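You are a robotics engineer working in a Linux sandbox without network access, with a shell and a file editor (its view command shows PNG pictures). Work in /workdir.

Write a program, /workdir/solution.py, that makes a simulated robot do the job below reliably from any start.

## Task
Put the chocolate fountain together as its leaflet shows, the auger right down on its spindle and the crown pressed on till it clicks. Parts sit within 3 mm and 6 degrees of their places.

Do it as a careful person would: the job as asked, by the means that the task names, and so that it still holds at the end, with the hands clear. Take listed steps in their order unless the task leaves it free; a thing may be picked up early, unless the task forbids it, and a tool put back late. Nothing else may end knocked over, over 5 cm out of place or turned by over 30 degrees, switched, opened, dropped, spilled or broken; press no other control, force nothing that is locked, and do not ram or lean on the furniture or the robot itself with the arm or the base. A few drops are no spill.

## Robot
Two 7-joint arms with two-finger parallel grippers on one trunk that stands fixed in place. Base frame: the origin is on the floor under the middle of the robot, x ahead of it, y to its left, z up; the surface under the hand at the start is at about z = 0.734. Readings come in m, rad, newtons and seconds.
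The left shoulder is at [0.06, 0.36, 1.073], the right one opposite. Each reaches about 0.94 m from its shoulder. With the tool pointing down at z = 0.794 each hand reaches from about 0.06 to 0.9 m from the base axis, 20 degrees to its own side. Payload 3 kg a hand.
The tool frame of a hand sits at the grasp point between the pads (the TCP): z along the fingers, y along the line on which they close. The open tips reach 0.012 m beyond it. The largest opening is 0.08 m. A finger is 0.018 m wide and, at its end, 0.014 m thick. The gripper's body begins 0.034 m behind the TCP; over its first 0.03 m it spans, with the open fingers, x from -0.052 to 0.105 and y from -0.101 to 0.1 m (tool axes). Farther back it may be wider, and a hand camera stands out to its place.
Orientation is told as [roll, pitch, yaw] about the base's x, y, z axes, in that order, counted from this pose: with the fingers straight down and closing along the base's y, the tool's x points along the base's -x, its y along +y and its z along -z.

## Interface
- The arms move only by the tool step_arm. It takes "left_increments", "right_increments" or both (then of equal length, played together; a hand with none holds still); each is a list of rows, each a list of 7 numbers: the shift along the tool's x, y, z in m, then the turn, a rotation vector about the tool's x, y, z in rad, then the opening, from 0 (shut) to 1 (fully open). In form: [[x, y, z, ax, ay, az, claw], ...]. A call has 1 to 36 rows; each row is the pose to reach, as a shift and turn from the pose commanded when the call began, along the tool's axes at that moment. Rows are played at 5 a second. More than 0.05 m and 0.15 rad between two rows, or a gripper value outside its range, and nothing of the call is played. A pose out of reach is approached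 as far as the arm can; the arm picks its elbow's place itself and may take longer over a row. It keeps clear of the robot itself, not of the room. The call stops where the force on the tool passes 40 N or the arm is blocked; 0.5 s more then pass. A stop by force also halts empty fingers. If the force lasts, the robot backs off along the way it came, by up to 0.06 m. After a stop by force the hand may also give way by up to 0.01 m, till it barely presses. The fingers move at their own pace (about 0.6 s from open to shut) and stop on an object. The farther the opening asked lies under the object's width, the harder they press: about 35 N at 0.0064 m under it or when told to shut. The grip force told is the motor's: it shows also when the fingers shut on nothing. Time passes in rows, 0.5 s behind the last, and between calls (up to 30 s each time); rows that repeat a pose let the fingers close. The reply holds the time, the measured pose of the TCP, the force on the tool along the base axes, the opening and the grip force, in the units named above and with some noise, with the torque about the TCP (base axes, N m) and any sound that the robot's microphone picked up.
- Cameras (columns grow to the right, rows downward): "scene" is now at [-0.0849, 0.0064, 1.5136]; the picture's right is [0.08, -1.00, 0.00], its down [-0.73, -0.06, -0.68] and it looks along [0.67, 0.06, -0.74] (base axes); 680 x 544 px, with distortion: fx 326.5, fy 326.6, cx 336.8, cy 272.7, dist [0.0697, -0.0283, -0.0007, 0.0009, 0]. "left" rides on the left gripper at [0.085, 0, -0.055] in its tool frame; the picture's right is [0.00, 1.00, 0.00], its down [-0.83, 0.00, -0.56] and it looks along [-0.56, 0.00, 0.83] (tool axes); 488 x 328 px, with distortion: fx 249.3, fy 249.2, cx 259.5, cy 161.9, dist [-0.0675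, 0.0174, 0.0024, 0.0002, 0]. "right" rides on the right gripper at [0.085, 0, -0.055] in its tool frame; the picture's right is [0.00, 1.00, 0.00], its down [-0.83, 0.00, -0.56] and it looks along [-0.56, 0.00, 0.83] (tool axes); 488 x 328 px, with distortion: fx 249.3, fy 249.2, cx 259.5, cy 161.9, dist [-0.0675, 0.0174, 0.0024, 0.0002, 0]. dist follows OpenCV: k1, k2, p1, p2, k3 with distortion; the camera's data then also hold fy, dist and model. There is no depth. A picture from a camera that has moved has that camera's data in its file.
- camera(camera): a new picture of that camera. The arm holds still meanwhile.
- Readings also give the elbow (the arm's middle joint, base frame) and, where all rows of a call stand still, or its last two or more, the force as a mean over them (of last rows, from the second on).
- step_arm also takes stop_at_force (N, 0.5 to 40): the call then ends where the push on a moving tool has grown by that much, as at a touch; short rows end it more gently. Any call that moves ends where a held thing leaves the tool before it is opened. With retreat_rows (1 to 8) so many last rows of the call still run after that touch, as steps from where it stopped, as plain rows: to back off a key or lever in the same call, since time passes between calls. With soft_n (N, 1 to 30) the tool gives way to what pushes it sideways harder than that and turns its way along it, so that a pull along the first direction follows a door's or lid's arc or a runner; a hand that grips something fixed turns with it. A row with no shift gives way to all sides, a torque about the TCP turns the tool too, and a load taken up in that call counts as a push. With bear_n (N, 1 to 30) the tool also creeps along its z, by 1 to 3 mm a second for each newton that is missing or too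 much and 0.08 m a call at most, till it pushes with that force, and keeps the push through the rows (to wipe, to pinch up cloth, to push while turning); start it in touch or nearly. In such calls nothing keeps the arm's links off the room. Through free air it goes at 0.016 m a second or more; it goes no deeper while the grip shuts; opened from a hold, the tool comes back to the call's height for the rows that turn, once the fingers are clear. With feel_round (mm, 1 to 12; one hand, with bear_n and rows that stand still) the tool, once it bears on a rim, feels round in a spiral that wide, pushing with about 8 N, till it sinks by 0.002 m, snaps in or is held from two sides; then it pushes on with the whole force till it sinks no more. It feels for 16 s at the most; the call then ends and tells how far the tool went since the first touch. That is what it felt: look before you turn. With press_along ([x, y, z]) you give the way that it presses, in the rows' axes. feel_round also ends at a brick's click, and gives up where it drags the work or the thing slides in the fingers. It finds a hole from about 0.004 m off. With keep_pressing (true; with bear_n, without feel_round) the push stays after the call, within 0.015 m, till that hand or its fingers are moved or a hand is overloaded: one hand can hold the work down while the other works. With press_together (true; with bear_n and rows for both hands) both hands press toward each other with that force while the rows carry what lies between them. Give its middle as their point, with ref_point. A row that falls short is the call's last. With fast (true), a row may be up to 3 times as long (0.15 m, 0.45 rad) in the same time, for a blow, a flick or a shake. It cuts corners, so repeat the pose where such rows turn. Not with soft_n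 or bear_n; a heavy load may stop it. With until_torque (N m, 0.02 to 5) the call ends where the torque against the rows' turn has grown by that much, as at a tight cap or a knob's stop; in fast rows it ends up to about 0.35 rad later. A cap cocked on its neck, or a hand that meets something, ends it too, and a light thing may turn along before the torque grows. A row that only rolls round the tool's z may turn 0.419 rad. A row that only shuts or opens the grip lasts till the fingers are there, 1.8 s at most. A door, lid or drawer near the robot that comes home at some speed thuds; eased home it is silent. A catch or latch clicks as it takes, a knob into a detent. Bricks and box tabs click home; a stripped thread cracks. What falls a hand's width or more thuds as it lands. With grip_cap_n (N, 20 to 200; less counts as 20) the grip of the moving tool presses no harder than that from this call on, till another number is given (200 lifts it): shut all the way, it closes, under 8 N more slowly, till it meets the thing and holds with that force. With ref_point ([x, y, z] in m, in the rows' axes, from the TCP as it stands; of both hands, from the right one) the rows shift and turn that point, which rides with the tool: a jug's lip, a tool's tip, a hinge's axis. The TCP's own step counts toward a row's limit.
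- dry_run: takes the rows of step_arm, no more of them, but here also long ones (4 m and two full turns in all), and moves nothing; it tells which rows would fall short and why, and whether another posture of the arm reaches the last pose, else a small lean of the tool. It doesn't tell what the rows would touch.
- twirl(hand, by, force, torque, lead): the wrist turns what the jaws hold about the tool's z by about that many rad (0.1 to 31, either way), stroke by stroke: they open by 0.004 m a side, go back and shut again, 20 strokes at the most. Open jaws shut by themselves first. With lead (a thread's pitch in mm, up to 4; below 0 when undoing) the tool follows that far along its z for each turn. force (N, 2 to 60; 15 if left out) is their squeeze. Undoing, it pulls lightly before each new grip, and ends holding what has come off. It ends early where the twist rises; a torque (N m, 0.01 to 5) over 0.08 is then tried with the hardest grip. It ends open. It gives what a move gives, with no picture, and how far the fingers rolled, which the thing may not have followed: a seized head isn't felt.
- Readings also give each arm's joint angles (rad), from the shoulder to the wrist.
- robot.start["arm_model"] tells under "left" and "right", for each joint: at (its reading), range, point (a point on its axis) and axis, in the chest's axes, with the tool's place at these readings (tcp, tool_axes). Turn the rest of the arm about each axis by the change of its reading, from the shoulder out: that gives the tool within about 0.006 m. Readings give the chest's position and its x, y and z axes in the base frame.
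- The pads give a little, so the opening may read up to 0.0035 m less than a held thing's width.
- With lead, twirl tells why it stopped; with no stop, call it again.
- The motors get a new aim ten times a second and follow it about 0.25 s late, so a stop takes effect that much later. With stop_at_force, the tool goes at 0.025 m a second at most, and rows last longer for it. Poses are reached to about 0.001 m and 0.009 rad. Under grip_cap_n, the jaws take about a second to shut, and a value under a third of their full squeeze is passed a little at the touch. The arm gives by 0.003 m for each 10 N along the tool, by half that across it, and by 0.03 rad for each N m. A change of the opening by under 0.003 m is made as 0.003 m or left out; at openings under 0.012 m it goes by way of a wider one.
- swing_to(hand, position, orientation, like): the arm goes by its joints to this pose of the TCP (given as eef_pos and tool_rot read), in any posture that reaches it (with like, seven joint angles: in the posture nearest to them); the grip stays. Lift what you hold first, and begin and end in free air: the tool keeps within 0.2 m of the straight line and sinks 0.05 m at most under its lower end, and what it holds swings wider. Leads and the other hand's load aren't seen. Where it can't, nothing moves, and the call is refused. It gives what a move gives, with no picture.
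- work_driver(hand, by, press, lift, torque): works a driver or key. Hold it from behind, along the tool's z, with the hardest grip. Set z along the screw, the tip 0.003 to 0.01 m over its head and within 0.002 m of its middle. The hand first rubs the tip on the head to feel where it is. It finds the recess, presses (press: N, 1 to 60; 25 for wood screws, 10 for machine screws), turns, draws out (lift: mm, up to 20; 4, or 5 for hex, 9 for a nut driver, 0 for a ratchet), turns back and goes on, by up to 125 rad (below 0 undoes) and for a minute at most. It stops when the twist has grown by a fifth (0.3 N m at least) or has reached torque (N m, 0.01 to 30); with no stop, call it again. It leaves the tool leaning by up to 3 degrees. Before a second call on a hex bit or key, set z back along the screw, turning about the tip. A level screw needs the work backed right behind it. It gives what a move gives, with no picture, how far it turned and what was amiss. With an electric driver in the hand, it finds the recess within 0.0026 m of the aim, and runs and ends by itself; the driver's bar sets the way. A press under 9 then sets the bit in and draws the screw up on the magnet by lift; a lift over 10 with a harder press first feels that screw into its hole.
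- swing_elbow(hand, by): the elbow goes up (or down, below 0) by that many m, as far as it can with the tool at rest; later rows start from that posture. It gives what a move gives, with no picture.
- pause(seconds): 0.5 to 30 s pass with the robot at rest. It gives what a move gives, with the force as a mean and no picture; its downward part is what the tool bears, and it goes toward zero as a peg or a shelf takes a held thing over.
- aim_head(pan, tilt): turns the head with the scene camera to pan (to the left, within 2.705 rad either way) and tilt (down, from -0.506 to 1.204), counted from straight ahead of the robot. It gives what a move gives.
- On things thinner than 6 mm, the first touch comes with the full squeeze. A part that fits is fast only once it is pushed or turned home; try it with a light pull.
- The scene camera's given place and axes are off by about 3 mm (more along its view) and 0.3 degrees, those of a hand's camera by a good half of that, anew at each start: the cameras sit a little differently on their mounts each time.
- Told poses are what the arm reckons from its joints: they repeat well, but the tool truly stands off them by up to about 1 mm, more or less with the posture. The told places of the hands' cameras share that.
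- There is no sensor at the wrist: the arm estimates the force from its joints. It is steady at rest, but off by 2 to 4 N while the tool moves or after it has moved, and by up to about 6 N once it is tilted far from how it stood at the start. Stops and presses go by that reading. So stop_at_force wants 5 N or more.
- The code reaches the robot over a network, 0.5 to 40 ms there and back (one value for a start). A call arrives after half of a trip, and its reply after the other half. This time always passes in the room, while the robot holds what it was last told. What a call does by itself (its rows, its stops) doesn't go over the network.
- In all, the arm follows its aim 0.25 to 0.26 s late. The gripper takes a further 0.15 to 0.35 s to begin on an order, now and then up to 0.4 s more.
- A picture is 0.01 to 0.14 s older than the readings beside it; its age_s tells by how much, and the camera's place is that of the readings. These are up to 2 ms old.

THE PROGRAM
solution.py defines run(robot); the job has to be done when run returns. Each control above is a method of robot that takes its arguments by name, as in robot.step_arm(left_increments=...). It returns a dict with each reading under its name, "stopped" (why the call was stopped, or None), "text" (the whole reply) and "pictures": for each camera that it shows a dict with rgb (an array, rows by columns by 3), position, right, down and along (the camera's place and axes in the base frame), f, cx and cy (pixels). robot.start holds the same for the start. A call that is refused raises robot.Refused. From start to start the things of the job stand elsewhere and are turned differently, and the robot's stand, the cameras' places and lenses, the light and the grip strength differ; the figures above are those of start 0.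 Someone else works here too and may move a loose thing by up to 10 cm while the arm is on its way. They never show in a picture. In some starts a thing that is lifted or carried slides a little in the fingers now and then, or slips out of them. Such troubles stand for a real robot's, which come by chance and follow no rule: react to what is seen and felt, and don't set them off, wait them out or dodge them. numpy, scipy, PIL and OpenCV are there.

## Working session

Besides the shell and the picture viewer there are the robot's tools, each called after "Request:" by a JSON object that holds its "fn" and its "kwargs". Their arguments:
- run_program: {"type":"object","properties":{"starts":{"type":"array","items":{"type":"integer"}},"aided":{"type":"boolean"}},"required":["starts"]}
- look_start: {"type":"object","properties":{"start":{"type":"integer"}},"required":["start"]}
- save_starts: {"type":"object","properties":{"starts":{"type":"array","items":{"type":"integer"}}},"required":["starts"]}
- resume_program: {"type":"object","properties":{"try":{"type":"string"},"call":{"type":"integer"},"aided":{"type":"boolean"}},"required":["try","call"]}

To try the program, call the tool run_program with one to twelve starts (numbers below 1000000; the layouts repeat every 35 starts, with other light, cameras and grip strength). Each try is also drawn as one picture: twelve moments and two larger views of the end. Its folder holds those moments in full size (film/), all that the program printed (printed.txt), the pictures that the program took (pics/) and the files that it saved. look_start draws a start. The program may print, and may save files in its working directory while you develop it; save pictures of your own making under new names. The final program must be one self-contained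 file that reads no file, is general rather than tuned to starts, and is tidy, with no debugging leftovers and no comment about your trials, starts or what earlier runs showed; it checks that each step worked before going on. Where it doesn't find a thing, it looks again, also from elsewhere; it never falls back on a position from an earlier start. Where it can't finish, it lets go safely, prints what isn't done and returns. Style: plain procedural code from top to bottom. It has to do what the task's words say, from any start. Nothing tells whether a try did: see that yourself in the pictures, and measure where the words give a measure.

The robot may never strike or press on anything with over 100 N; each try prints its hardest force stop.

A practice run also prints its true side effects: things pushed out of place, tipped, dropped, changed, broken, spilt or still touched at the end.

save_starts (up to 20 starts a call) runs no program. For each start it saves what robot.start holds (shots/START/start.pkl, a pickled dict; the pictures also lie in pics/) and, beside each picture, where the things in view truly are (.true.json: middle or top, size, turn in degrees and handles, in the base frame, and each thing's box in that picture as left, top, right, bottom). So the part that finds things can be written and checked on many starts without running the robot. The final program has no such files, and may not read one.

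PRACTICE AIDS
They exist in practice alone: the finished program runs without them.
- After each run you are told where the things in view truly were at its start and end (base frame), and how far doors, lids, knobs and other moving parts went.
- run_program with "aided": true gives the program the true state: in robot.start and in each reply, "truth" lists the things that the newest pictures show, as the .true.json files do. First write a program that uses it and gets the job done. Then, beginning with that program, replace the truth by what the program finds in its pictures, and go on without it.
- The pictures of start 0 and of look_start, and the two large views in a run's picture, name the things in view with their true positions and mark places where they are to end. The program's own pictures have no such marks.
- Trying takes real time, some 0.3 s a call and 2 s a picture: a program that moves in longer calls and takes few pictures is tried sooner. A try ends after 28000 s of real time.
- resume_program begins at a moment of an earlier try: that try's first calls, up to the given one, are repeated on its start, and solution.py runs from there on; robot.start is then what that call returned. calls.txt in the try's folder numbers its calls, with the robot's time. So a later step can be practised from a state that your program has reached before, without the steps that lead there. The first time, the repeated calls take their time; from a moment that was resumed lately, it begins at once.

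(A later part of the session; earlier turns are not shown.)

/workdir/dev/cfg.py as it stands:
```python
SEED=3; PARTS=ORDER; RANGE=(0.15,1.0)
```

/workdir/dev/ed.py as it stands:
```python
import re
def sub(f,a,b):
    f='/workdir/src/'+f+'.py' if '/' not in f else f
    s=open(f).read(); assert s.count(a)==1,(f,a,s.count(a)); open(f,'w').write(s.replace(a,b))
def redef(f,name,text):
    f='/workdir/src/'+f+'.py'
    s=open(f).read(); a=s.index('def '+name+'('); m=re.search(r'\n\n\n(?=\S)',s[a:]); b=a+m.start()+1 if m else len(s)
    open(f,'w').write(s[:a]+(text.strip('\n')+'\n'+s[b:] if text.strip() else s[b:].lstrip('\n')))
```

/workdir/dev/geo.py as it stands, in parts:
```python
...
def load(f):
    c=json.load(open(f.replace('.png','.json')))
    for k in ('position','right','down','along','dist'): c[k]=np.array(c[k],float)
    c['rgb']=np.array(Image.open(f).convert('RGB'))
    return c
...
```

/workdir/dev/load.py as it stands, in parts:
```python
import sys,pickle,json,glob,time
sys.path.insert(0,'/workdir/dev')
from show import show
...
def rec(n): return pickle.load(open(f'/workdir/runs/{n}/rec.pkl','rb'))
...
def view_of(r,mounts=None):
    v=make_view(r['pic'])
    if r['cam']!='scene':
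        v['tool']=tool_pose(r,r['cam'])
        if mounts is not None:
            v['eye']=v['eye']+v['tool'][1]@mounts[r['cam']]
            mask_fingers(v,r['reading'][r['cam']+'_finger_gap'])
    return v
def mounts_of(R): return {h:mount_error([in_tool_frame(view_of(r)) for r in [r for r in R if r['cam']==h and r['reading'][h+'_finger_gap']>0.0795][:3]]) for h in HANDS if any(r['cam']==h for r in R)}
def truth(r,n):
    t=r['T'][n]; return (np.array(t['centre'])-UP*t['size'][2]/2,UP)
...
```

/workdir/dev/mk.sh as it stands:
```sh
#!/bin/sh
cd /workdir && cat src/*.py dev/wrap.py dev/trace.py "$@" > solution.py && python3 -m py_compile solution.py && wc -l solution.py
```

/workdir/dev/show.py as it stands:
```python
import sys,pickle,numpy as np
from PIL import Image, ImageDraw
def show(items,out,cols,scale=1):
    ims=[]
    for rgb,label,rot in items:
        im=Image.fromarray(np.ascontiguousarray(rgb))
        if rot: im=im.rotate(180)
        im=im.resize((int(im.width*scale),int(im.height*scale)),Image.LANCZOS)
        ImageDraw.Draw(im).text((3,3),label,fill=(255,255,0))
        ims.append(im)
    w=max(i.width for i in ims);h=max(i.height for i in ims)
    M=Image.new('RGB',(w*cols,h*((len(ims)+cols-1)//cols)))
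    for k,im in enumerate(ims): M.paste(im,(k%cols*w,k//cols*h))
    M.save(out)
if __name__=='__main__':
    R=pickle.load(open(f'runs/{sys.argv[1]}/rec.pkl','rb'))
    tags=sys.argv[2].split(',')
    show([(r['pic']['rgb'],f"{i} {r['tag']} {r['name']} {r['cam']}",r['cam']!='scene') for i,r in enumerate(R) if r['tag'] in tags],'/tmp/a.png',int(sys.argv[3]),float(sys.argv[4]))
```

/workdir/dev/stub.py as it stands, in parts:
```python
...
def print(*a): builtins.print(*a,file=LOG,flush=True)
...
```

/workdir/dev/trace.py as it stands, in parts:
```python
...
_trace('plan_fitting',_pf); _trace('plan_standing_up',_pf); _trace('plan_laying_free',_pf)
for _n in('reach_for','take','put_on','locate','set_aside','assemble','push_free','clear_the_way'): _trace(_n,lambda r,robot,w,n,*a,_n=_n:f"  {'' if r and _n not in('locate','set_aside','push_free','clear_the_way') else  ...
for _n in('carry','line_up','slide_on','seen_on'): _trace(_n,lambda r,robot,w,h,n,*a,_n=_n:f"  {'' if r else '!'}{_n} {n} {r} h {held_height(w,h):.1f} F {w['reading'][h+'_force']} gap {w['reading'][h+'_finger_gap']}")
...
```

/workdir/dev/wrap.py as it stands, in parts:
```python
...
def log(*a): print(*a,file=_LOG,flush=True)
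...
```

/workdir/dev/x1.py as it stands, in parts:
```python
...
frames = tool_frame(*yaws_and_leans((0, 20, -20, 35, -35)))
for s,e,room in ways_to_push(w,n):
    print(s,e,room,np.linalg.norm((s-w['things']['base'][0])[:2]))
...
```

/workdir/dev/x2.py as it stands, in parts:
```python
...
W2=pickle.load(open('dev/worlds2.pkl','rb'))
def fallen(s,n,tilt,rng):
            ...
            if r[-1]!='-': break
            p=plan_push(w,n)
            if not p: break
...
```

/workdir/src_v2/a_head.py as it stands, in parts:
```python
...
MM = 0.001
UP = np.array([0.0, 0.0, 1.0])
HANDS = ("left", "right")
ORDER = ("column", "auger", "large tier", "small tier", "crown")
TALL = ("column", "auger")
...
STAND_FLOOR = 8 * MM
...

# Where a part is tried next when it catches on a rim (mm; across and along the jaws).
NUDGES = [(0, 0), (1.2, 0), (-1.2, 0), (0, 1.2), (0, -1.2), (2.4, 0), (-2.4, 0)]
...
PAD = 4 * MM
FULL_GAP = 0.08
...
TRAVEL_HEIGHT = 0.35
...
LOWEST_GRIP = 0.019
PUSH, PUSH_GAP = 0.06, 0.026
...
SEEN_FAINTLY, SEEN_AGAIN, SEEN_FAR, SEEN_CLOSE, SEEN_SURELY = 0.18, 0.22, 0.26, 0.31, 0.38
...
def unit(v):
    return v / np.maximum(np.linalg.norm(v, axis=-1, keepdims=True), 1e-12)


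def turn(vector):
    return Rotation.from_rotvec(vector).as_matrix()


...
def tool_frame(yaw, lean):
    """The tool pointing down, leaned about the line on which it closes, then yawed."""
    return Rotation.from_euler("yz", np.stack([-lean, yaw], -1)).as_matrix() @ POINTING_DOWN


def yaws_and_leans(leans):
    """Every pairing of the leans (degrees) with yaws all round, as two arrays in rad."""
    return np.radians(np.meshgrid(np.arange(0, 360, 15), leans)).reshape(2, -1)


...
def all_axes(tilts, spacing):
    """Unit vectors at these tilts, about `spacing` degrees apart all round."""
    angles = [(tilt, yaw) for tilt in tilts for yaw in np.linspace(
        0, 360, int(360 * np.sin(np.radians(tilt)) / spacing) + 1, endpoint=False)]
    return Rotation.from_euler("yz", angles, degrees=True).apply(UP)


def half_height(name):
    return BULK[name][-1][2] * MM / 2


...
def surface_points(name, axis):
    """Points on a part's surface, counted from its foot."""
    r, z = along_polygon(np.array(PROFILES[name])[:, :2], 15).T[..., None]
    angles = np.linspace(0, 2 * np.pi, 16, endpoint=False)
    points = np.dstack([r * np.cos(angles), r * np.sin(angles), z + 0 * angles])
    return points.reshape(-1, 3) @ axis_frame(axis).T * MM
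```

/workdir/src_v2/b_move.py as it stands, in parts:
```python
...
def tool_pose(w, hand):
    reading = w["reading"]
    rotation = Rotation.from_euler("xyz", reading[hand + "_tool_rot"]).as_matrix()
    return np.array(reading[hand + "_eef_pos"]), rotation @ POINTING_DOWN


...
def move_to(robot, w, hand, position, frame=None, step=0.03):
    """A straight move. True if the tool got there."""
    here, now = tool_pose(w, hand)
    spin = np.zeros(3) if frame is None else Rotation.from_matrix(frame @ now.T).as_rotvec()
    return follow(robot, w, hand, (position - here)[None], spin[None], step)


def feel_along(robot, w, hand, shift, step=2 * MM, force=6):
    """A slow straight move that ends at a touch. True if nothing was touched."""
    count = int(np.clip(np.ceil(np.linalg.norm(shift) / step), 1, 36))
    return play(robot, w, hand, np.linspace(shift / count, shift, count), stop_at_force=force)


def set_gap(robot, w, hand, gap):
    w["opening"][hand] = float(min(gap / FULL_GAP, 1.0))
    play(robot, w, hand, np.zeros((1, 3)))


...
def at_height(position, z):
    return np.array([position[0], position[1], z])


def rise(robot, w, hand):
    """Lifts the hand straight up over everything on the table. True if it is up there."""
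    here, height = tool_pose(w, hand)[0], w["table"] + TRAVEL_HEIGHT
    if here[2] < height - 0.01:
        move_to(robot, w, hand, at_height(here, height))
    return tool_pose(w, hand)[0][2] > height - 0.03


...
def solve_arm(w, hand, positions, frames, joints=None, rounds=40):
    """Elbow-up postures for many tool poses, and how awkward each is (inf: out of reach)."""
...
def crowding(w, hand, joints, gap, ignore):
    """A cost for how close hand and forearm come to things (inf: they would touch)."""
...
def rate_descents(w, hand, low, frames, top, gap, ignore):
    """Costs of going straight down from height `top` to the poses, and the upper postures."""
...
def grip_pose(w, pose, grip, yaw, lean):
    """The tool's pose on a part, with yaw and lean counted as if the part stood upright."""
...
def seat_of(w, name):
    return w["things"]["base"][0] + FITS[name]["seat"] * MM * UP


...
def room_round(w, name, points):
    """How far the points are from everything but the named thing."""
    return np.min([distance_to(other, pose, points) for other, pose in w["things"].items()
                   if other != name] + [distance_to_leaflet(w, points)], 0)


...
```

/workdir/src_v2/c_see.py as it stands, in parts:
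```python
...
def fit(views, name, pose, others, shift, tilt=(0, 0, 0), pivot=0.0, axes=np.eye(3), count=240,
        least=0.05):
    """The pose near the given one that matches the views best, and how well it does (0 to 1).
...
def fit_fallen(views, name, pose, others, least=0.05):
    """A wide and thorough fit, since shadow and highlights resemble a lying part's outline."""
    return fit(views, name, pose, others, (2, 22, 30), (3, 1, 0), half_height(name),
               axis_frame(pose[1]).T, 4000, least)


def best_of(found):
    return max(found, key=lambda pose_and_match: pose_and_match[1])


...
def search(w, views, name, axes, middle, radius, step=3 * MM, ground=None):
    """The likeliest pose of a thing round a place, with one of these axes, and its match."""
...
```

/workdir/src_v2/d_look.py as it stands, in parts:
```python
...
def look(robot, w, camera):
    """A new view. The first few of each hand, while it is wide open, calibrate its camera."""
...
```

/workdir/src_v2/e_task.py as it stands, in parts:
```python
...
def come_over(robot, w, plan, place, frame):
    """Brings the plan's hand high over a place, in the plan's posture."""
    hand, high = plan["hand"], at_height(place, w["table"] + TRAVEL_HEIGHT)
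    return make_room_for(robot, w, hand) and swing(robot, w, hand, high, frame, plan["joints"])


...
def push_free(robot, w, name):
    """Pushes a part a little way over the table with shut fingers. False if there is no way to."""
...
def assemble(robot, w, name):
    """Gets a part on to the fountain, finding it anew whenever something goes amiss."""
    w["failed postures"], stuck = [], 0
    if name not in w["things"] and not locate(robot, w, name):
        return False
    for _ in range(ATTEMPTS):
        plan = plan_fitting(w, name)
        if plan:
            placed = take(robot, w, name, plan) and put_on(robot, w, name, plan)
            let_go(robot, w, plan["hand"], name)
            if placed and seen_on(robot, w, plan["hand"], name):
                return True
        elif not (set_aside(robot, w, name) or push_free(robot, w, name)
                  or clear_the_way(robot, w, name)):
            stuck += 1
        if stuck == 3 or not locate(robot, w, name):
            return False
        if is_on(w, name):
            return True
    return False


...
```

```bash
cd /workdir && cat > /tmp/e.py <<'EOF'
import sys,re; sys.path.insert(0,'/workdir/dev')
from ed import *
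redef('b_move','ways_to_push','''
def room_after(w, name, shifts):
    """The room round the part after each of these shifts (-inf: blocked, or off the table)."""
    foot, axis = w["things"][name]
    skins = foot + surface_points(name, axis) + shifts.reshape(-1, 1, 3)
    aside = np.linalg.norm((w["table spots"] - skins.mean(1)[:, None])[..., :2], axis=2).min(1)
    room = np.minimum(room_round(w, name, skins + 0.06 * UP), 0.11).mean(1)
    return np.where((aside < 0.03) & (room_round(w, name, skins).min(1) > -3 * MM), room, -np.inf)


def ways_to_shift(w, name, frames):
    """Level paths of the tool that shift a part on the table, with the gap and the part's shift.

    Shut fingers push it on their way there; open ones shut on the crown and draw it back.
    """
    foot, axis = w["things"][name]
    middle, skin = foot + half_height(name) * axis, foot + surface_points(name, axis)
    low, ways = w["table"] + LOWEST_GRIP + MM, []
    if middle[2] > w["table"] + 0.04 or axis[2] < -0.9 and name != "crown":
        return ways
    for face in unit(np.outer([1, -1], axis * [1, 1, 0])) if name in TALL else all_axes([90], 45):
        start = at_height(middle + (((skin - middle) @ face).min() - PUSH_GAP) * face, low)
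        for way in turn(np.outer([0, 0.7, -0.7] if name in TALL else [0], UP)) @ face:
            ways.append((start, start + (PUSH + PUSH_GAP / 2) * way, 0, PUSH * way))
    if name == "crown":
        back = -PUSH * unit(frames[:, :, 2] * [1, 1, 0])
        ends = at_height(middle, max(middle[2], low - PAD)) - 2 * PAD * frames[:, :, 2]
        ways.append((ends + back, ends, FULL_GAP, back))
    return ways
''')
redef('b_move','plan_push','''
def plan_shift(w, name):
    """The best hand, tool pose and path to shift a part that no hand can take where it lies."""
    frames = tool_frame(*yaws_and_leans(SHIFT_LEANS))
    each, top = np.ones((len(frames), 1)), w["table"] + TRAVEL_HEIGHT
    best = None
    for start, end, gap, shift in ways_to_shift(w, name, frames):
        starts, ends, room = each * start, each * end, room_after(w, name, shift)
        for hand in HANDS if np.isfinite(room).any() else ():
            joints, cost = rate_descents(w, hand, starts, frames, top, gap, [])
            cost -= 200 * room
            for places in ((starts + ends) / 2, ends):
                postures, awkward = solve_arm(w, hand, places, frames)
                cost += (awkward + crowding(w, hand, postures, gap, [name])) / 2
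            k = cost.argmin()
            if np.isfinite(cost[k]) and (best is None or cost[k] < best["cost"]):
                best = dict(cost=cost[k], hand=hand, joints=joints[k], frame=frames[k], gap=gap,
                            ends=(starts[k], ends[k]))
    return best
''')
redef('e_task','push_free','''
def shift_free(robot, w, name):
    """Pushes or draws a part a little way over the table. False if there is no way to."""
    plan = plan_shift(w, name)
    if plan:
        hand, (start, end) = plan["hand"], plan["ends"]
        if come_over(robot, w, plan, start, plan["frame"]):
            set_gap(robot, w, hand, plan["gap"])
            if (move_to(robot, w, hand, start + 0.05 * UP)
                    and feel_along(robot, w, hand, -0.05 * UP, 4 * MM, 8)):
                if feel_along(robot, w, hand, end - start, 3 * MM, 10):
                    set_gap(robot, w, hand, 0)
                move_to(robot, w, hand, start, step=0.01)
                set_gap(robot, w, hand, plan["gap"])
            rise(robot, w, hand)
            set_gap(robot, w, hand, FULL_GAP)
    return plan is not None
''')
sub('e_task','or push_free(robot','or shift_free(robot')
sub('a_head','''# Where a part is tried next''','''# The leans with which a part is pushed or drawn over the table.
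SHIFT_LEANS = (5, 20, 35, -20, -35, -50)

# Where a part is tried next''')
EOF
python3 /tmp/e.py; sed -i 's/push_free/shift_free/g' dev/trace.py; sed -i 's/plan_push/plan_shift/g' dev/x2.py dev/q5.py
export OMP_NUM_THREADS=1 OPENBLAS_NUM_THREADS=1; (timeout 560 python3 dev/x2.py crown 0 180 > /tmp/a.txt &) ; timeout 560 python3 dev/x2.py crown 69; cat /tmp/a.txt; python3 - <<'EOF'
import sys; sys.path.insert(0,'dev')
from load import *
w=pickle.load(open('/tmp/w79.pkl','rb')); print(plan_shift(w,'crown'))
EOF
```

```text
crown 69 ok 18 of 22 S dS [89@61-] [100@30-] dS dS dS S dS [119@56-] ddS dS dS [134@-154-] S dS S S S S S S 185
crown 0 ok 19 of 22 S S S [96@-177-] [96@56-] S S S S S S dF [122@152-] F F S F S F F F F 63
crown 180 ok 18 of 22 [84@27-] dS [89@136-] [92@55-] S S S S S S S S S S S S S S [164@166-] S S S 89
{'cost': np.float64(-13.628654516110354), 'hand': 'right', 'joints': array([ 1.03,  0.78, -0.1 ,  1.07, -0.84,  1.31, -1.42]), 'frame': array([[ 0.56, -0.5 ,  0.66],
       [-0.32, -0.87, -0.38],
       [ 0.77, -0.  , -0.64]]), 'gap': 0.08, 'ends': (array([0.61, 0.2 , 0.75]), array([0.66, 0.17, 0.75]))}
```

```bash
cd /workdir && cat > dev/x3.py <<'EOF'
from x2 import *
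from q6 import top
I=[]
for n,tilt,bad in (('crown',69,((89,61),(100,30),(119,56),(134,-154))),('crown',0,((96,56),)),('crown',180,((84,27),(92,55),(89,136)))):
  rng=np.random.default_rng(tilt)
  for s in sorted(W2):
    w,r,a=fallen(s,n,tilt,rng)
    if (round(r/MM),round(a)) in bad:
        im=top(w,n)
        for p in w['table spots']: cv2.circle(im,(int(200-p[1]*330),int(330-(p[0]-.2)*330)),0,(150,200,150))
        I.append((im,f'{s} {tilt}',0))
show(I,'/tmp/a.png',4)
EOF
python3 dev/x3.py
```

```text
(no output)
```

View /tmp/a.png

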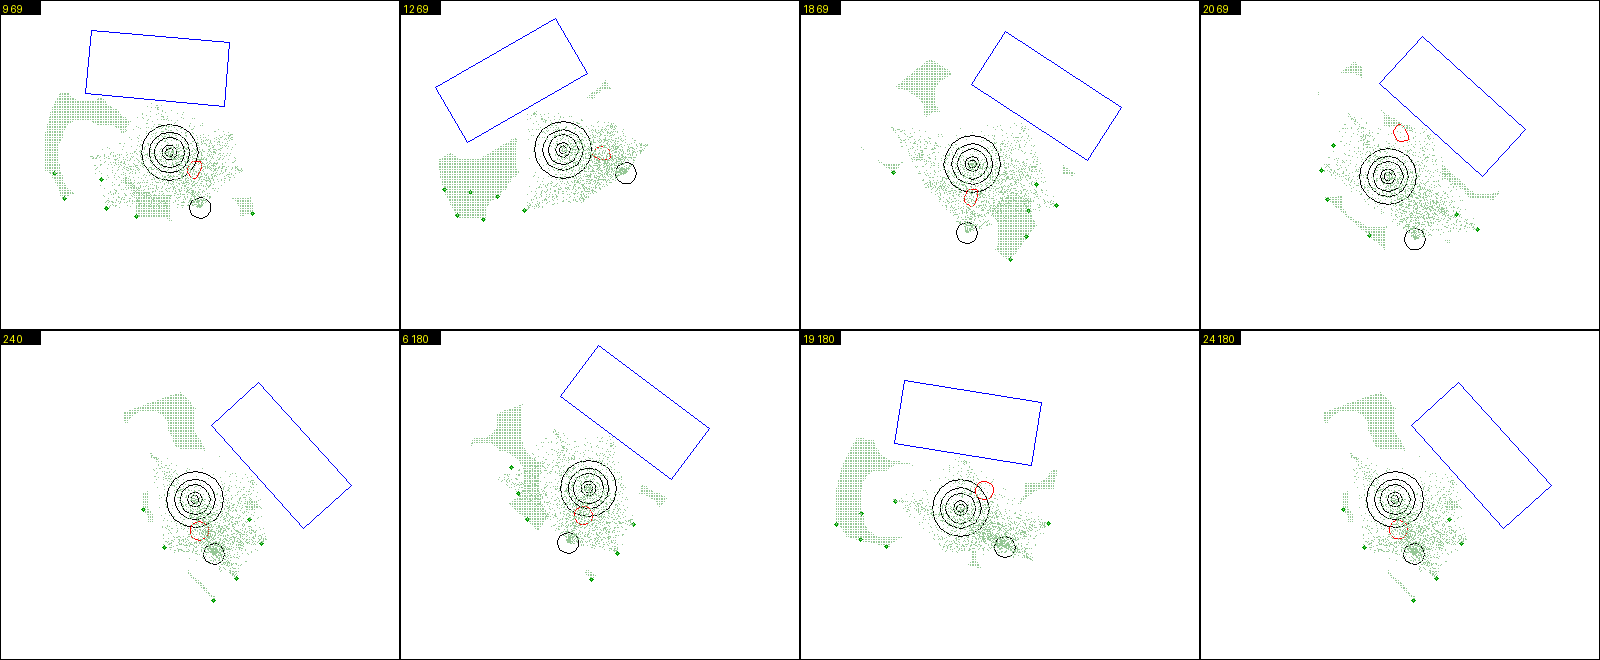

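```bash
cd /workdir && cat > /tmp/e.py <<'EOF'
import sys,re; sys.path.insert(0,'/workdir/dev')
from ed import *
sub('b_move','''        back = -PUSH * unit(frames[:, :, 2] * [1, 1, 0])
        ends = at_height(middle, max(middle[2], low - PAD)) - 2 * PAD * frames[:, :, 2]
        ways.append((ends + back, ends, FULL_GAP, back))
''','''        ends = at_height(middle, max(middle[2], low - PAD)) - 2 * PAD * frames[:, :, 2]
        for back in np.multiply.outer([-PUSH, -PUSH / 2], unit(frames[:, :, 2] * [1, 1, 0])):
            ways.append((ends + back, ends, FULL_GAP, back))
''')
EOF
python3 /tmp/e.py
cat > dev/x4.py <<'EOF'
from load import *
import re
E={}
for d in sorted(glob.glob('runs/021*')+glob.glob('runs/012*')+glob.glob('runs/013*')+glob.glob('runs/019*')):
    R=rec(d[5:]); K=[k for k,r in enumerate(R) if r['tag']=='reach_for' and r['name']=='auger'][:2]
    if len(K)<2 or K[1]!=K[0]+1 or 'auger' not in R[K[0]]['T']: continue
    m=re.search(r'take column True.*table err (\S+)',open(d+'/log.txt').read())
    if not m: continue
    M=mounts_of(R); V=[view_of(R[k],M) for k in K]; r=R[K[0]]; T={n:truth(r,n) for n in ('base','stand','auger','column') if n in r['T']}
    if r['T']['auger']['tilt']>1 or 'stand' not in T: continue
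    te=float(m[1]); F=V[0]['tool'][1]; al=unit(F[:,1]*[1,1,0]); A=np.array([np.cross(al,UP),al,UP]); p0=(T['auger'][0]+te*MM*UP,UP); o={}
    o['free']=fit(V,'auger',p0,T,(7,7,5))[0][0]; o['lock']=fit(V,'auger',p0,T,(7,7,0))[0][0]
    o['stand']=fit(V,'stand',(T['stand'][0]+te*MM*UP,UP),T,(7,7,0))[0][0]+STAND_FLOOR*UP
    o['standz']=fit(V,'stand',(T['stand'][0]+te*MM*UP,UP),T,(7,7,5))[0][0]+STAND_FLOOR*UP
    for k,v in o.items(): E.setdefault(k,[]).append(A@(v-T['auger'][0])/MM)
for k,v in E.items(): v=np.array(v); print(k,len(v),'mean',v.mean(0),'sd',v.std(0),'max',np.abs(v).max(0))
EOF
export OMP_NUM_THREADS=1 OPENBLAS_NUM_THREADS=1; (timeout 560 python3 dev/x2.py crown 69 0 180 > /tmp/a.txt &) ; python3 dev/x4.py; sleep 200; cat /tmp/a.txt
```

```text
free 34 mean [-0.82 -0.03  0.37] sd [0.8  0.45 0.88] max [2.07 1.33 2.57]
lock 34 mean [-0.87 -0.05  0.43] sd [0.45 0.45 0.55] max [1.96 1.35 1.7 ]
stand 34 mean [-1.01 -0.24  0.49] sd [0.39 0.66 0.89] max [1.74 1.74 2.2 ]
standz 34 mean [-0.56 -0.25 -1.11] sd [0.43 0.66 0.89] max [1.58 1.78 3.84]
crown 69 ok 19 of 22 S dS [89@61-] dppS dS dS dS S dS [119@56dppp] ddS dS dS [134@-154-] S dS S S S S S S 222
```

```bash
cd /workdir && cat /tmp/a.txt; cat > /tmp/e.py <<'EOF'
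import sys,re; sys.path.insert(0,'/workdir/dev')
from ed import *
redef('e_task','reach_for','''
def reach_for(robot, w, name, plan):
    """Brings the open fingers round the part, checking on the way that it is still there.

    A standing auger keeps the height that it was found at: its flight shows no level rims.
    """
    hand, half, things = plan["hand"], half_height(name), w["things"]
    place, frame = grip_pose(w, things[name], *plan["hold"])
    free = come_over(robot, w, plan, place, frame) and move_to(robot, w, hand, place + 0.06 * UP)
    views, lying = [], abs(things[name][1][2]) < 0.95
    tilt, loose = [4 * lying] * 3, np.array([1, 1, lying or name != "auger"])
    for shift, enough in ((7, 7, 5), SEEN_CLOSE), (3, SEEN_AGAIN if lying else SEEN_CLOSE):
        if free:
            views.append(look(robot, w, hand))
            pose, match = fit(views[-1:], name, things[name], things, loose * shift, tilt, half)
            if lying and len(views) == 1:
                pose, match = best_of([(pose, match), fit_fallen(views, name, pose, things, 0.5)])
            if match < enough:
                return False
            things[name] = fit(views, name, pose, things, loose * 2, tilt, half)[0]
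            place, frame = grip_pose(w, things[name], *plan["hold"])
            above = at_height(place, tool_pose(w, hand)[0][2])
            w["opening"][hand] = w["open gap"] / FULL_GAP
            move_to(robot, w, hand, above, frame if lying else None)
            free = feel_along(robot, w, hand, place - tool_pose(w, hand)[0], 5 * MM, 8)
    if not free:
        w["failed postures"].append(plan["joints"])
    return free
''')
EOF
python3 /tmp/e.py; cat > dev/res.py <<'EOF'
# resumes with the parts before PART already on
_locate=locate; _assemble=assemble
def bring_within_reach(*a): pass
def locate(robot,w,name): return False if _tb.extract_stack()[-2].name=='survey' else _locate(robot,w,name)
def assemble(robot,w,name):
    if ORDER.index(name)<ORDER.index(PART): w['things'][name]=(seat_of(w,name),UP); return True
    if name==PART: w['things'].pop(name,None); _T['part']=name
    return _assemble(robot,w,name)
EOF
echo 'PART="crown"' > dev/cfg.py; sh dev/mk.sh dev/cfg.py dev/res.py; sed -n 122,136p runs/021_start79/calls.txt | tr '\n' ';'
```

```text
crown 69 ok 19 of 22 S dS [89@61-] dppS dS dS dS S dS [119@56dppp] ddS dS dS [134@-154-] S dS S S S S S S 222
1612 solution.py
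122 192.8 s step_arm;123 192.8 s camera;124 193.8 s step_arm;125 194.5 s step_arm;126 196.1 s step_arm;127 199.7 s step_arm;128 200.8 s step_arm;129 202.3 s step_arm;130 203.0 s step_arm;131 204.4 s step_arm;132 206.1 s swing_to;133 206.1 s camera;134 208.7 s swing_to;135 211.0 s swing_to;136 211.0 s camera;
```

Request:
{"fn": "resume_program", "kwargs": {"try": "021_start79", "call": 131, "aided": true}}

```text
start 79: the program ran to its end; ended at 217 s after 11 calls; force stops 0; side effects: none; picture: runs/022_start79/film.png
truly, at the start (base frame, m): fountain base middle [0.738, 0.092, 0.77], turned 99.0 degrees; fountain column middle [0.567, 0.291, 0.791], turned 177.0 degrees; fountain auger middle [0.57, -0.001, 0.814], turned -56.0 degrees; large fountain tier middle [0.725, 0.332, 0.74], turned -154.0 degrees; small fountain tier middle [0.794, -0.101, 0.738], turned -67.0 degrees; fountain crown middle [0.684, -0.13, 0.732], turned -109.0 degrees; auger stand middle [0.57, -0.001, 0.744], turned -56.0 degrees
truly, at the end (base frame, m): fountain base middle [0.738, 0.092, 0.77], turned 99.0 degrees; fountain column middle [0.738, 0.091, 0.857], turned 162.0 degrees; fountain auger middle [0.738, 0.092, 0.872], turned -64.0 degrees; large fountain tier middle [0.738, 0.09, 0.839], turned -155.0 degrees; small fountain tier middle [0.738, 0.091, 0.886], turned -52.0 degrees; fountain crown middle [0.67, 0.162, 0.744], turned -27.0 degrees
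Not done: these parts are not on the fountain: column, auger, large tier, small tier, crown
```

```bash
cd /workdir && grep -v "pic \|search\|on_tower" runs/022*/log.txt | cut -c1-150 | head -50
```

```text
(no output)
```

```bash
cd /workdir && grep search runs/022*/log.txt | cut -c1-100; cat >> dev/res.py <<'EOF'
def find_base(robot,w):
    v=look(robot,w,'scene'); t=_T['base']; w['things']['base']=(at_height(t['centre'],t['foot_top_z'][0]),UP); return v
EOF
sh dev/mk.sh dev/cfg.py dev/res.py
```

```text
    search base x1 m 0.20 tilt 0.0 err [-8.8 -2.1  9.5] true tilt 0
    search base x1 m 0.22 tilt 0.0 err [-10.3  -2.9   9.5] true tilt 0
    search base x1 m 0.22 tilt 0.0 err [-13.1  -4.3   9.5] true tilt 0
    search base x1 m 0.22 tilt 0.0 err [-8.3 -2.9  9.5] true tilt 0
    search base x1 m 0.22 tilt 0.0 err [-14.9  -5.4   9.5] true tilt 0
1614 solution.py
```

Request:
{"fn": "resume_program", "kwargs": {"try": "021_start79", "call": 131, "aided": true}}

```text
start 79: the program ran to its end; ended at 644 s after 177 calls; force stops 0; side effects: none; picture: runs/023_start79/film.png
truly, at the start (base frame, m): fountain base middle [0.738, 0.092, 0.77], turned 99.0 degrees; fountain column middle [0.567, 0.291, 0.791], turned 177.0 degrees; fountain auger middle [0.57, -0.001, 0.814], turned -56.0 degrees; large fountain tier middle [0.725, 0.332, 0.74], turned -154.0 degrees; small fountain tier middle [0.794, -0.101, 0.738], turned -67.0 degrees; fountain crown middle [0.684, -0.13, 0.732], turned -109.0 degrees; auger stand middle [0.57, -0.001, 0.744], turned -56.0 degrees
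truly, at the end (base frame, m): fountain base middle [0.738, 0.092, 0.77], turned 99.0 degrees; fountain column middle [0.738, 0.091, 0.857], turned 162.0 degrees; fountain auger middle [0.738, 0.092, 0.872], turned -64.0 degrees; large fountain tier middle [0.738, 0.09, 0.839], turned -157.0 degrees; small fountain tier middle [0.738, 0.091, 0.886], turned -52.0 degrees; fountain crown middle [0.738, 0.091, 0.926], turned 75.0 degrees
The fountain is put together.
```

```bash
cd /workdir && grep -v "pic \|search\|on_tower" runs/023*/log.txt | cut -c1-150 | head -50
```

```text
    fit survey base (2, 2, 5) m 0.25 d [-0.  -0.  -0.2] tilt 0.0 err [-0.1  2.2  1.3] true tilt 0
!  find crown m 0.21 tilt 69.0 err [ 330.6 -267.3    0.5] true tilt 69 r 98 z 22
!  find crown m 0.14 tilt 69.0 err [ 290.6 -263.1    0.5] true tilt 69 r 98 z 22
    fit locate crown (3, 3, 0) m 0.06 d [0.3 0.1 0. ] tilt 69.0 err [ 290.9 -263.     0.5] true tilt 69
!  find crown m 0.27 tilt 76.9 err [ 30.8 -18.3 110.4] true tilt 69 r 98 z 22
!  find crown m 0.23 tilt 69.0 err [0.1 2.2 0.5] true tilt 69 r 98 z 22
    fit locate crown (3, 3, 0) m 0.42 d [ 0.  -0.6  0. ] tilt 69.0 err [0.1 1.6 0.5] true tilt 69
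!  find crown m 0.20 tilt 74.1 err [  31.2 -126.8  109.6] true tilt 69 r 98 z 22
!  find crown m 0.19 tilt 83.3 err [  62.2 -126.3  111.2] true tilt 69 r 98 z 22
    fit locate crown (3, 3, 0) m 0.27 d [-2.7  0.5  0. ] tilt 83.3 err [  59.5 -125.7  111.2] true tilt 69
!  find crown m 0.24 tilt 2.3 err [ 67.2 -69.5 184.7] true tilt 69 r 98 z 22
!  find crown m 0.16 tilt 0.0 err [ 67.7 -69.2 183.6] true tilt 69 r 98 z 22
    fit locate crown (3, 3, 0) m 0.11 d [ 0.1 -0.1  0. ] tilt 0.0 err [ 67.8 -69.3 183.6] true tilt 69
!  find crown m 0.16 tilt 119.6 err [101.6 -70.7 169.9] true tilt 69 r 98 z 22
    fit locate crown (3, 3, 0) m 0.27 d [ 3.1 -0.4  0. ] tilt 119.6 err [104.7 -71.1 169.9] true tilt 69
!  find crown m 0.22 tilt 69.0 err [412.2 627.5   0.5] true tilt 69 r 98 z 22
!  find crown m 0.23 tilt 69.0 err [413.3 628.4   0.5] true tilt 69 r 98 z 22
    fit locate crown (3, 3, 0) m 0.24 d [-1.1 -0.7  0. ] tilt 69.0 err [412.3 627.8   0.5] true tilt 69
!  find crown m 0.29 tilt 69.0 err [0.6 2.7 0.5] true tilt 69 r 98 z 22
    fit locate crown (3, 3, 0) m 0.36 d [ 0.7 -0.9  0. ] tilt 69.0 err [1.3 1.8 0.5] true tilt 69
  !locate crown True
PLAN assemble crown NONE t 378.5
PLAN set_aside crown NONE t 378.5
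  !set_aside crown False
  !shift_free crown True
!  find crown m 0.23 tilt 75.8 err [ 56.3 -73.8 112.1] true tilt 69 r 155 z 22
!  find crown m 0.18 tilt 79.7 err [ 53.8 -91.7 117.3] true tilt 69 r 155 z 22
    fit locate crown (3, 3, 0) m 0.16 d [2.1 1.5 0. ] tilt 79.7 err [ 55.9 -90.1 117.3] true tilt 69
!  find crown m 0.21 tilt 58.6 err [156.4 -85.5 178.2] true tilt 69 r 155 z 22
!  find crown m 0.26 tilt 72.6 err [180.6 -99.3 154.5] true tilt 69 r 155 z 22
    fit locate crown (3, 3, 0) m 0.29 d [ 0.1 -0.2  0. ] tilt 72.6 err [180.6 -99.6 154.5] true tilt 69
  !locate crown True
PLAN assemble crown NONE t 467.1
PLAN set_aside crown left grip 21 lean -50 cost 3.5 [0.3 0.5 0.  1.6 0.4 0.6 0.3] t 467.1
    fit reach_for crown [7 7 5] m 0.18 d [ 1.1 -3.7  1.4] tilt 72.2 err [ 181.7 -103.2  155.9] true tilt 69
    fit fit_fallen crown (2, 22, 30) m 0.18 d [20.6 -2.5 -6.5] tilt 72.4 err [ 202.3 -105.8  149.4] true tilt 69
  !reach_for crown False
  !take crown False gap 0.08 table err 0.8
  !set_aside crown True
!  find crown m 0.26 tilt 69.0 err [-0.2  2.2  0.5] true tilt 69 r 155 z 22
!  find crown m 0.24 tilt 69.0 err [-0.5  2.2  0.5] true tilt 69 r 155 z 22
    fit locate crown (3, 3, 0) m 0.23 d [-0.2  0.2  0. ] tilt 69.0 err [-0.7  2.4  0.5] true tilt 69
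!  find crown m 0.34 tilt 69.0 err [0.2 2.5 0.5] true tilt 69 r 155 z 22
!  find crown m 0.33 tilt 69.0 err [0.1 2.3 0.5] true tilt 69 r 155 z 22
    fit locate crown (3, 3, 0) m 0.36 d [-0.3 -0.1  0. ] tilt 69.0 err [-0.3  2.2  0.5] true tilt 69
  !locate crown True
PLAN assemble crown NONE t 542.3
PLAN set_aside crown left grip 21 lean -70 cost 6.4 [ 0.2  0.1  0.   2.   0.3  1.  -3. ] t 542.3
    fit reach_for crown [7 7 5] m 0.52 d [ 1.  -1.5 -1.1] tilt 68.6 err [ 1.   0.9 -0.5] true tilt 69
    fit fit_fallen crown (2, 22, 30) m 0.52 d [ 0.  -0.1  0. ] tilt 68.7 err [ 1.   0.9 -0.5] true tilt 69
```

```bash
cd /workdir && for f in runs/01[2-9]*/log.txt runs/021*/log.txt; do grep -m1 "search base" $f | awk '{print $5}'; done | sort | head -4 | tr '\n' ' '; cat /tmp/a.txt; echo 'SEED=5; PARTS=("large tier","small tier"); RANGE=(0.5,0.92)' > dev/cfg.py; sh dev/mk.sh dev/cfg.py dev/drop.py; cat dev/dr.sh
```

```text
0.30 0.31 0.33 0.34 crown 69 ok 19 of 22 S dS [89@61-] dppS dS dS dS S dS [119@56dppp] ddS dS dS [134@-154-] S dS S S S S S S 222
crown 0 ok 19 of 22 S S S [96@-177-] [96@56-] S S S S S S dF [122@152-] F F S F S F F F F 65
crown 180 ok 18 of 22 [84@27-] dS [89@136-] [92@55-] S S S S S S S S S S S S S S [164@166-] S S S 88
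1621 solution.py
for d in runs/$1*; do echo $d; sed -n '/DROP/,$p' $d/log.txt | grep "DROP\|  find\|PLAN set_aside\|Error\|STOP\|assemble .* \(True\|False\)\|!carry\|!swing\|!take\|push_free\|clear_the" | grep -v "lower_to\|set_down feel" | tr -s ' ' | sed 's/true tilt/tt/;s/stopped in row/row/;s/err \[[-0-9. ]*\] tt/&/;s/\(cost [0-9.]*\).*/\1/;s/! find//' | cut -c1-75 | head -${2:-12}; done
```

Request:
{"fn": "run_program", "kwargs": {"starts": [1,5,7,9,10,11,13,14], "aided": true}}

```text
start 1: the program ran to its end; ended at 230 s after 127 calls; force stops 0; side effects: none; picture: runs/024_start1/film.png
truly, at the start (base frame, m): fountain base middle [0.663, 0.092, 0.769], turned -109.0 degrees; fountain column middle [0.597, 0.257, 0.79], turned -123.0 degrees; fountain auger middle [0.585, -0.064, 0.813], turned -117.0 degrees; large fountain tier middle [0.799, 0.329, 0.739], turned -174.0 degrees; small fountain tier middle [0.71, -0.101, 0.737], turned -3.0 degrees; fountain crown middle [0.487, -0.131, 0.731], turned 169.0 degrees; auger stand middle [0.585, -0.064, 0.743], turned -117.0 degrees
truly, at the end (base frame, m): fountain base middle [0.663, 0.092, 0.769], turned -109.0 degrees; fountain column middle [0.662, 0.093, 0.856], turned -137.0 degrees; fountain auger middle [0.663, 0.093, 0.871], turned -102.0 degrees; large fountain tier middle [0.662, 0.093, 0.838], turned 141.0 degrees; small fountain tier middle [0.727, -0.109, 0.737], turned 37.0 degrees; fountain crown middle [0.487, -0.131, 0.731], turned 169.0 degrees
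Not done: these parts are not on the fountain: small tier, crown

start 5: the program ran to its end; ended at 189 s after 106 calls; force stops 0; side effects: none; picture: runs/024_start5/film.png
truly, at the start (base frame, m): fountain base middle [0.705, 0.084, 0.787], turned 63.0 degrees; fountain column middle [0.588, 0.203, 0.808], turned -147.0 degrees; fountain auger middle [0.479, 0.126, 0.831], turned -131.0 degrees; large fountain tier middle [0.911, 0.332, 0.757], turned -19.0 degrees; small fountain tier middle [0.622, -0.075, 0.755], turned 67.0 degrees; fountain crown middle [0.496, -0.037, 0.749], turned -178.0 degrees; auger stand middle [0.479, 0.126, 0.761], turned -131.0 degrees
truly, at the end (base frame, m): fountain base middle [0.705, 0.084, 0.787], turned 63.0 degrees; fountain column middle [0.705, 0.084, 0.874], turned -147.0 degrees; fountain auger middle [0.705, 0.084, 0.889], turned -129.0 degrees; large fountain tier middle [0.883, 0.27, 0.757], turned -102.0 degrees; small fountain tier middle [0.622, -0.075, 0.755], turned 67.0 degrees; fountain crown middle [0.496, -0.037, 0.749], turned -178.0 degrees
Not done: these parts are not on the fountain: large tier, small tier, crown

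start 7: the program ran to its end; ended at 298 s after 147 calls; force stops 0; side effects: none; picture: runs/024_start7/film.png
truly, at the start (base frame, m): fountain base middle [0.732, 0.112, 0.77], turned -130.0 degrees; fountain column middle [0.582, 0.196, 0.791], turned -114.0 degrees; fountain auger middle [0.527, 0.006, 0.814], turned -158.0 degrees; large fountain tier middle [0.872, 0.324, 0.74], turned 36.0 degrees; small fountain tier middle [0.689, -0.066, 0.738], turned 63.0 degrees; fountain crown middle [0.642, -0.194, 0.732], turned -97.0 degrees; auger stand middle [0.527, 0.006, 0.744], turned -158.0 degrees
truly, at the end (base frame, m): 
Not done: these parts are not on the fountain: small tier, crown

start 9: the program ran to its end; ended at 193 s after 114 calls; force stops 0; side effects: none; picture: runs/024_start9/film.png
truly, at the start (base frame, m): fountain base middle [0.738, 0.092, 0.789], turned 99.0 degrees; fountain column middle [0.567, 0.291, 0.81], turned 177.0 degrees; fountain auger middle [0.57, -0.001, 0.833], turned -56.0 degrees; large fountain tier middle [0.725, 0.332, 0.759], turned -154.0 degrees; small fountain tier middle [0.794, -0.101, 0.757], turned -67.0 degrees; fountain crown middle [0.684, -0.13, 0.751], turned -109.0 degrees; auger stand middle [0.57, -0.001, 0.762], turned -56.0 degrees
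truly, at the end (base frame, m): fountain base middle [0.738, 0.092, 0.789], turned 99.0 degrees; fountain column middle [0.738, 0.091, 0.876], turned 163.0 degrees; fountain auger middle [0.738, 0.092, 0.891], turned -76.0 degrees; large fountain tier middle [0.719, 0.211, 0.759], turned 166.0 degrees; small fountain tier middle [0.794, -0.101, 0.757], turned -67.0 degrees; fountain crown middle [0.684, -0.13, 0.751], turned -109.0 degrees
Not done: these parts are not on the fountain: large tier, small tier, crown

start 10: the program ran to its end; ended at 217 s after 138 calls; force stops 0; side effects: none; picture: runs/024_start10/film.png
truly, at the start (base frame, m): fountain base middle [0.736, 0.077, 0.774], turned -106.0 degrees; fountain column middle [0.614, 0.269, 0.795], turned 61.0 degrees; fountain auger middle [0.554, 0.071, 0.818], turned -94.0 degrees; large fountain tier middle [0.795, 0.394, 0.744], turned -110.0 degrees; small fountain tier middle [0.778, -0.121, 0.742], turned -176.0 degrees; fountain crown middle [0.542, -0.067, 0.736], turned 103.0 degrees; auger stand middle [0.554, 0.071, 0.747], turned -94.0 degrees
truly, at the end (base frame, m): fountain base middle [0.736, 0.077, 0.774], turned -106.0 degrees; fountain column middle [0.736, 0.077, 0.861], turned 46.0 degrees; fountain auger middle [0.736, 0.077, 0.876], turned -113.0 degrees; large fountain tier middle [0.736, 0.077, 0.843], turned -140.0 degrees; small fountain tier middle [0.736, 0.077, 0.89], turned -35.0 degrees; fountain crown middle [0.542, -0.067, 0.736], turned 103.0 degrees
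Not done: these parts are not on the fountain: crown

start 11: the program ran to its end; ended at 281 s after 184 calls; force stops 0; side effects: none; picture: runs/024_start11/film.png
truly, at the start (base frame, m): fountain base middle [0.509, 0.097, 0.787], turned -104.0 degrees; fountain column middle [0.673, 0.138, 0.808], turned -154.0 degrees; fountain auger middle [0.486, -0.044, 0.831], turned -99.0 degrees; large fountain tier middle [0.657, 0.394, 0.757], turned -85.0 degrees; small fountain tier middle [0.641, -0.105, 0.755], turned -87.0 degrees; fountain crown middle [0.455, -0.127, 0.749], turned 180.0 degrees; auger stand middle [0.486, -0.044, 0.761], turned -99.0 degrees
truly, at the end (base frame, m): fountain base middle [0.509, 0.097, 0.787], turned -104.0 degrees; fountain column middle [0.509, 0.098, 0.874], turned -169.0 degrees; fountain auger middle [0.509, 0.097, 0.889], turned -104.0 degrees; large fountain tier middle [0.509, 0.098, 0.856], turned -100.0 degrees; small fountain tier middle [0.509, 0.098, 0.903], turned 118.0 degrees; fountain crown middle [0.455, -0.127, 0.749], turned 180.0 degrees
Not done: these parts are not on the fountain: crown

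start 13: the program ran to its end; ended at 184 s after 115 calls; force stops 0; side effects: none; picture: runs/024_start13/film.png
truly, at the start (base frame, m): fountain base middle [0.648, 0.039, 0.774], turned -15.0 degrees; fountain column middle [0.548, 0.187, 0.795], turned 126.0 degrees; fountain auger middle [0.436, -0.02, 0.818], turned -123.0 degrees; large fountain tier middle [0.821, 0.234, 0.744], turned -109.0 degrees; small fountain tier middle [0.499, -0.187, 0.742], turned -130.0 degrees; fountain crown middle [0.352, -0.086, 0.736], turned 122.0 degrees; fountain leaflet middle [0.814, -0.226, 0.858], turned -120.0 degrees
truly, at the end (base frame, m): fountain base middle [0.648, 0.039, 0.774], turned -15.0 degrees; fountain column middle [0.649, 0.039, 0.861], turned 111.0 degrees; fountain auger middle [0.648, 0.039, 0.876], turned -141.0 degrees; large fountain tier middle [0.649, 0.039, 0.843], turned -158.0 degrees; small fountain tier middle [0.499, -0.187, 0.742], turned -130.0 degrees; fountain crown middle [0.352, -0.086, 0.736], turned 122.0 degrees
Not done: these parts are not on the fountain: small tier, crown

start 14: the program ran to its end; ended at 211 s after 134 calls; force stops 0; side effects: none; picture: runs/024_start14/film.png
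truly, at the start (base frame, m): fountain base middle [0.647, 0.121, 0.788], turned 100.0 degrees; fountain column middle [0.452, 0.022, 0.809], turned -119.0 degrees; fountain auger middle [0.454, -0.084, 0.832], turned -98.0 degrees; large fountain tier middle [0.619, 0.355, 0.758], turned -172.0 degrees; small fountain tier middle [0.662, -0.09, 0.756], turned 139.0 degrees; fountain crown middle [0.491, -0.194, 0.75], turned 90.0 degrees; auger stand middle [0.454, -0.084, 0.762], turned -98.0 degrees
truly, at the end (base frame, m): fountain base middle [0.647, 0.121, 0.788], turned 100.0 degrees; fountain column middle [0.646, 0.122, 0.875], turned -103.0 degrees; fountain auger middle [0.647, 0.122, 0.89], turned -68.0 degrees; large fountain tier middle [0.646, 0.122, 0.857], turned -163.0 degrees; small fountain tier middle [0.646, 0.122, 0.904], turned 59.0 degrees; fountain crown middle [0.491, -0.194, 0.75], turned 90.0 degrees
Not done: these parts are not on the fountain: crown
```

```bash
cd /workdir && sh dev/dr.sh 024 9
```

```text
runs/024_start1
!DROP small tier h 243 r 89
 !carry small tier False h 243.1 F [0.4, -0.7, -1.4] gap 0.0472
 small tier m 0.35 tilt 180.0 err [0.5 0.5 0.8] tt 180 r 211 z 16
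 small tier m 0.32 tilt 180.0 err [1.3 0.7 0.8] tt 180 r 211 z 16
PLAN set_aside small tier NONE t 180.2
 !clear_the_way small tier False
 small tier m 0.30 tilt 180.0 err [1.7 0.4 0.8] tt 180 r 211 z 16
 small tier m 0.30 tilt 180.0 err [-0.3 0.5 0.8] tt 180 r 211 z 16
PLAN set_aside small tier NONE t 201.0
runs/024_start10
!DROP small tier h 172 r 100
 !carry small tier False h 171.7 F [0.3, -0.9, 2.8] gap 0.0467
 small tier m 0.46 tilt 0.0 err [-0.2 -0.3 -0.8] tt 0 r 295 z 18
 small tier m 0.49 tilt 0.0 err [-0.5 -0.4 -0.8] tt 0 r 295 z 18
 assemble small tier True
runs/024_start11
!DROP small tier h 257 r 75
 !carry small tier False h 257.2 F [0.8, -0.3, 1.7] gap 0.0475
 small tier m 0.50 tilt 0.0 err [ 1. -0.8 -0.4] tt 0 r 173 z 17
 small tier m 0.52 tilt 0.0 err [ 0.7 -0.8 -0.4] tt 0 r 173 z 17
 STOP put_on carry row 8 (right hand): the held thing left the tool; [0.2, 
 !carry small tier False h 117.1 F [1.0, 0.2, 0.7] gap 0.0
 small tier m 0.57 tilt 0.0 err [ 0.5 -0.6 -0.7] tt 0 r 135 z 18
 small tier m 0.56 tilt 0.0 err [ 0.4 -0.5 -0.7] tt 0 r 135 z 18
 assemble small tier True
runs/024_start13
!DROP large tier h 236 r 109
 !carry large tier False h 236.1 F [0.0, -0.7, 1.1] gap 0.0536
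 large tier m 0.63 tilt 0.0 err [ 0.6 0.8 -0.3] tt 0 r 185 z 19
 large tier m 0.64 tilt 0.0 err [ 0.4 0.9 -0.3] tt 0 r 185 z 19
 assemble large tier True
runs/024_start14
!DROP small tier h 196 r 97
 !carry small tier False h 196.1 F [1.5, 0.8, -1.2] gap 0.0472
 small tier m 0.49 tilt 0.0 err [-0.7 0.7 -0.1] tt 0 r 291 z 17
 small tier m 0.50 tilt 0.0 err [-0.7 1. -0.1] tt 0 r 291 z 17
 assemble small tier True
runs/024_start5
!DROP large tier h 239 r 105
 !carry large tier False h 239.2 F [-1.0, 1.7, -0.4] gap 0.0534
 large tier m 0.47 tilt 180.0 err [ 0.2 -1. 1.3] tt 180 r 257 z 18
 large tier m 0.46 tilt 180.0 err [ 0.3 -1. 1.3] tt 180 r 257 z 18
PLAN set_aside large tier NONE t 140.2
 !clear_the_way large tier False
 large tier m 0.44 tilt 180.0 err [-0.1 -0.8 1.3] tt 180 r 257 z 18
 large tier m 0.43 tilt 180.0 err [-0.3 -1.1 1.3] tt 180 r 257 z 18
PLAN set_aside large tier NONE t 158.5
runs/024_start7
!DROP small tier h 257 r 27
 !carry small tier False h 256.7 F [0.6, -0.4, -0.1] gap 0.0473
 small tier m 0.29 tilt 128.0 err [-0.4 2.3 -0.2] tt 128 r 198 z 27
 small tier m 0.31 tilt 128.0 err [-0.2 1.9 -0.2] tt 128 r 198 z 27
PLAN set_aside small tier NONE t 177.4
 small tier m 0.37 tilt 180.0 err [ 55.2 -10.4 -9.9] tt 128 (stale) r 198 z
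 small tier m 0.33 tilt 180.0 err [ 55.4 -10.2 -9.9] tt 128 (stale) r 198 z
PLAN set_aside small tier NONE t 240.5
 !clear_the_way small tier False
runs/024_start9
!DROP large tier h 258 r 27
 !carry large tier False h 257.6 F [-0.8, 1.3, 0.0] gap 0.0533
 large tier m 0.44 tilt 180.0 err [ 3. 0.1 -0.7] tt 180 r 121 z 20
 large tier m 0.45 tilt 180.0 err [ 2.5 -0.2 -0.7] tt 180 r 121 z 20
PLAN set_aside large tier NONE t 145.7
 !clear_the_way large tier False
 large tier m 0.47 tilt 180.0 err [ 2. -0.5 -0.7] tt 180 r 121 z 20
 large tier m 0.44 tilt 180.0 err [ 2.3 -0.5 -0.7] tt 180 r 121 z 20
PLAN set_aside large tier NONE t 169.6
```

```bash
cd /workdir && sed -i 's/push_free/shift_free/' dev/dr.sh; sh dev/mk.sh
```

```text
1603 solution.py
```

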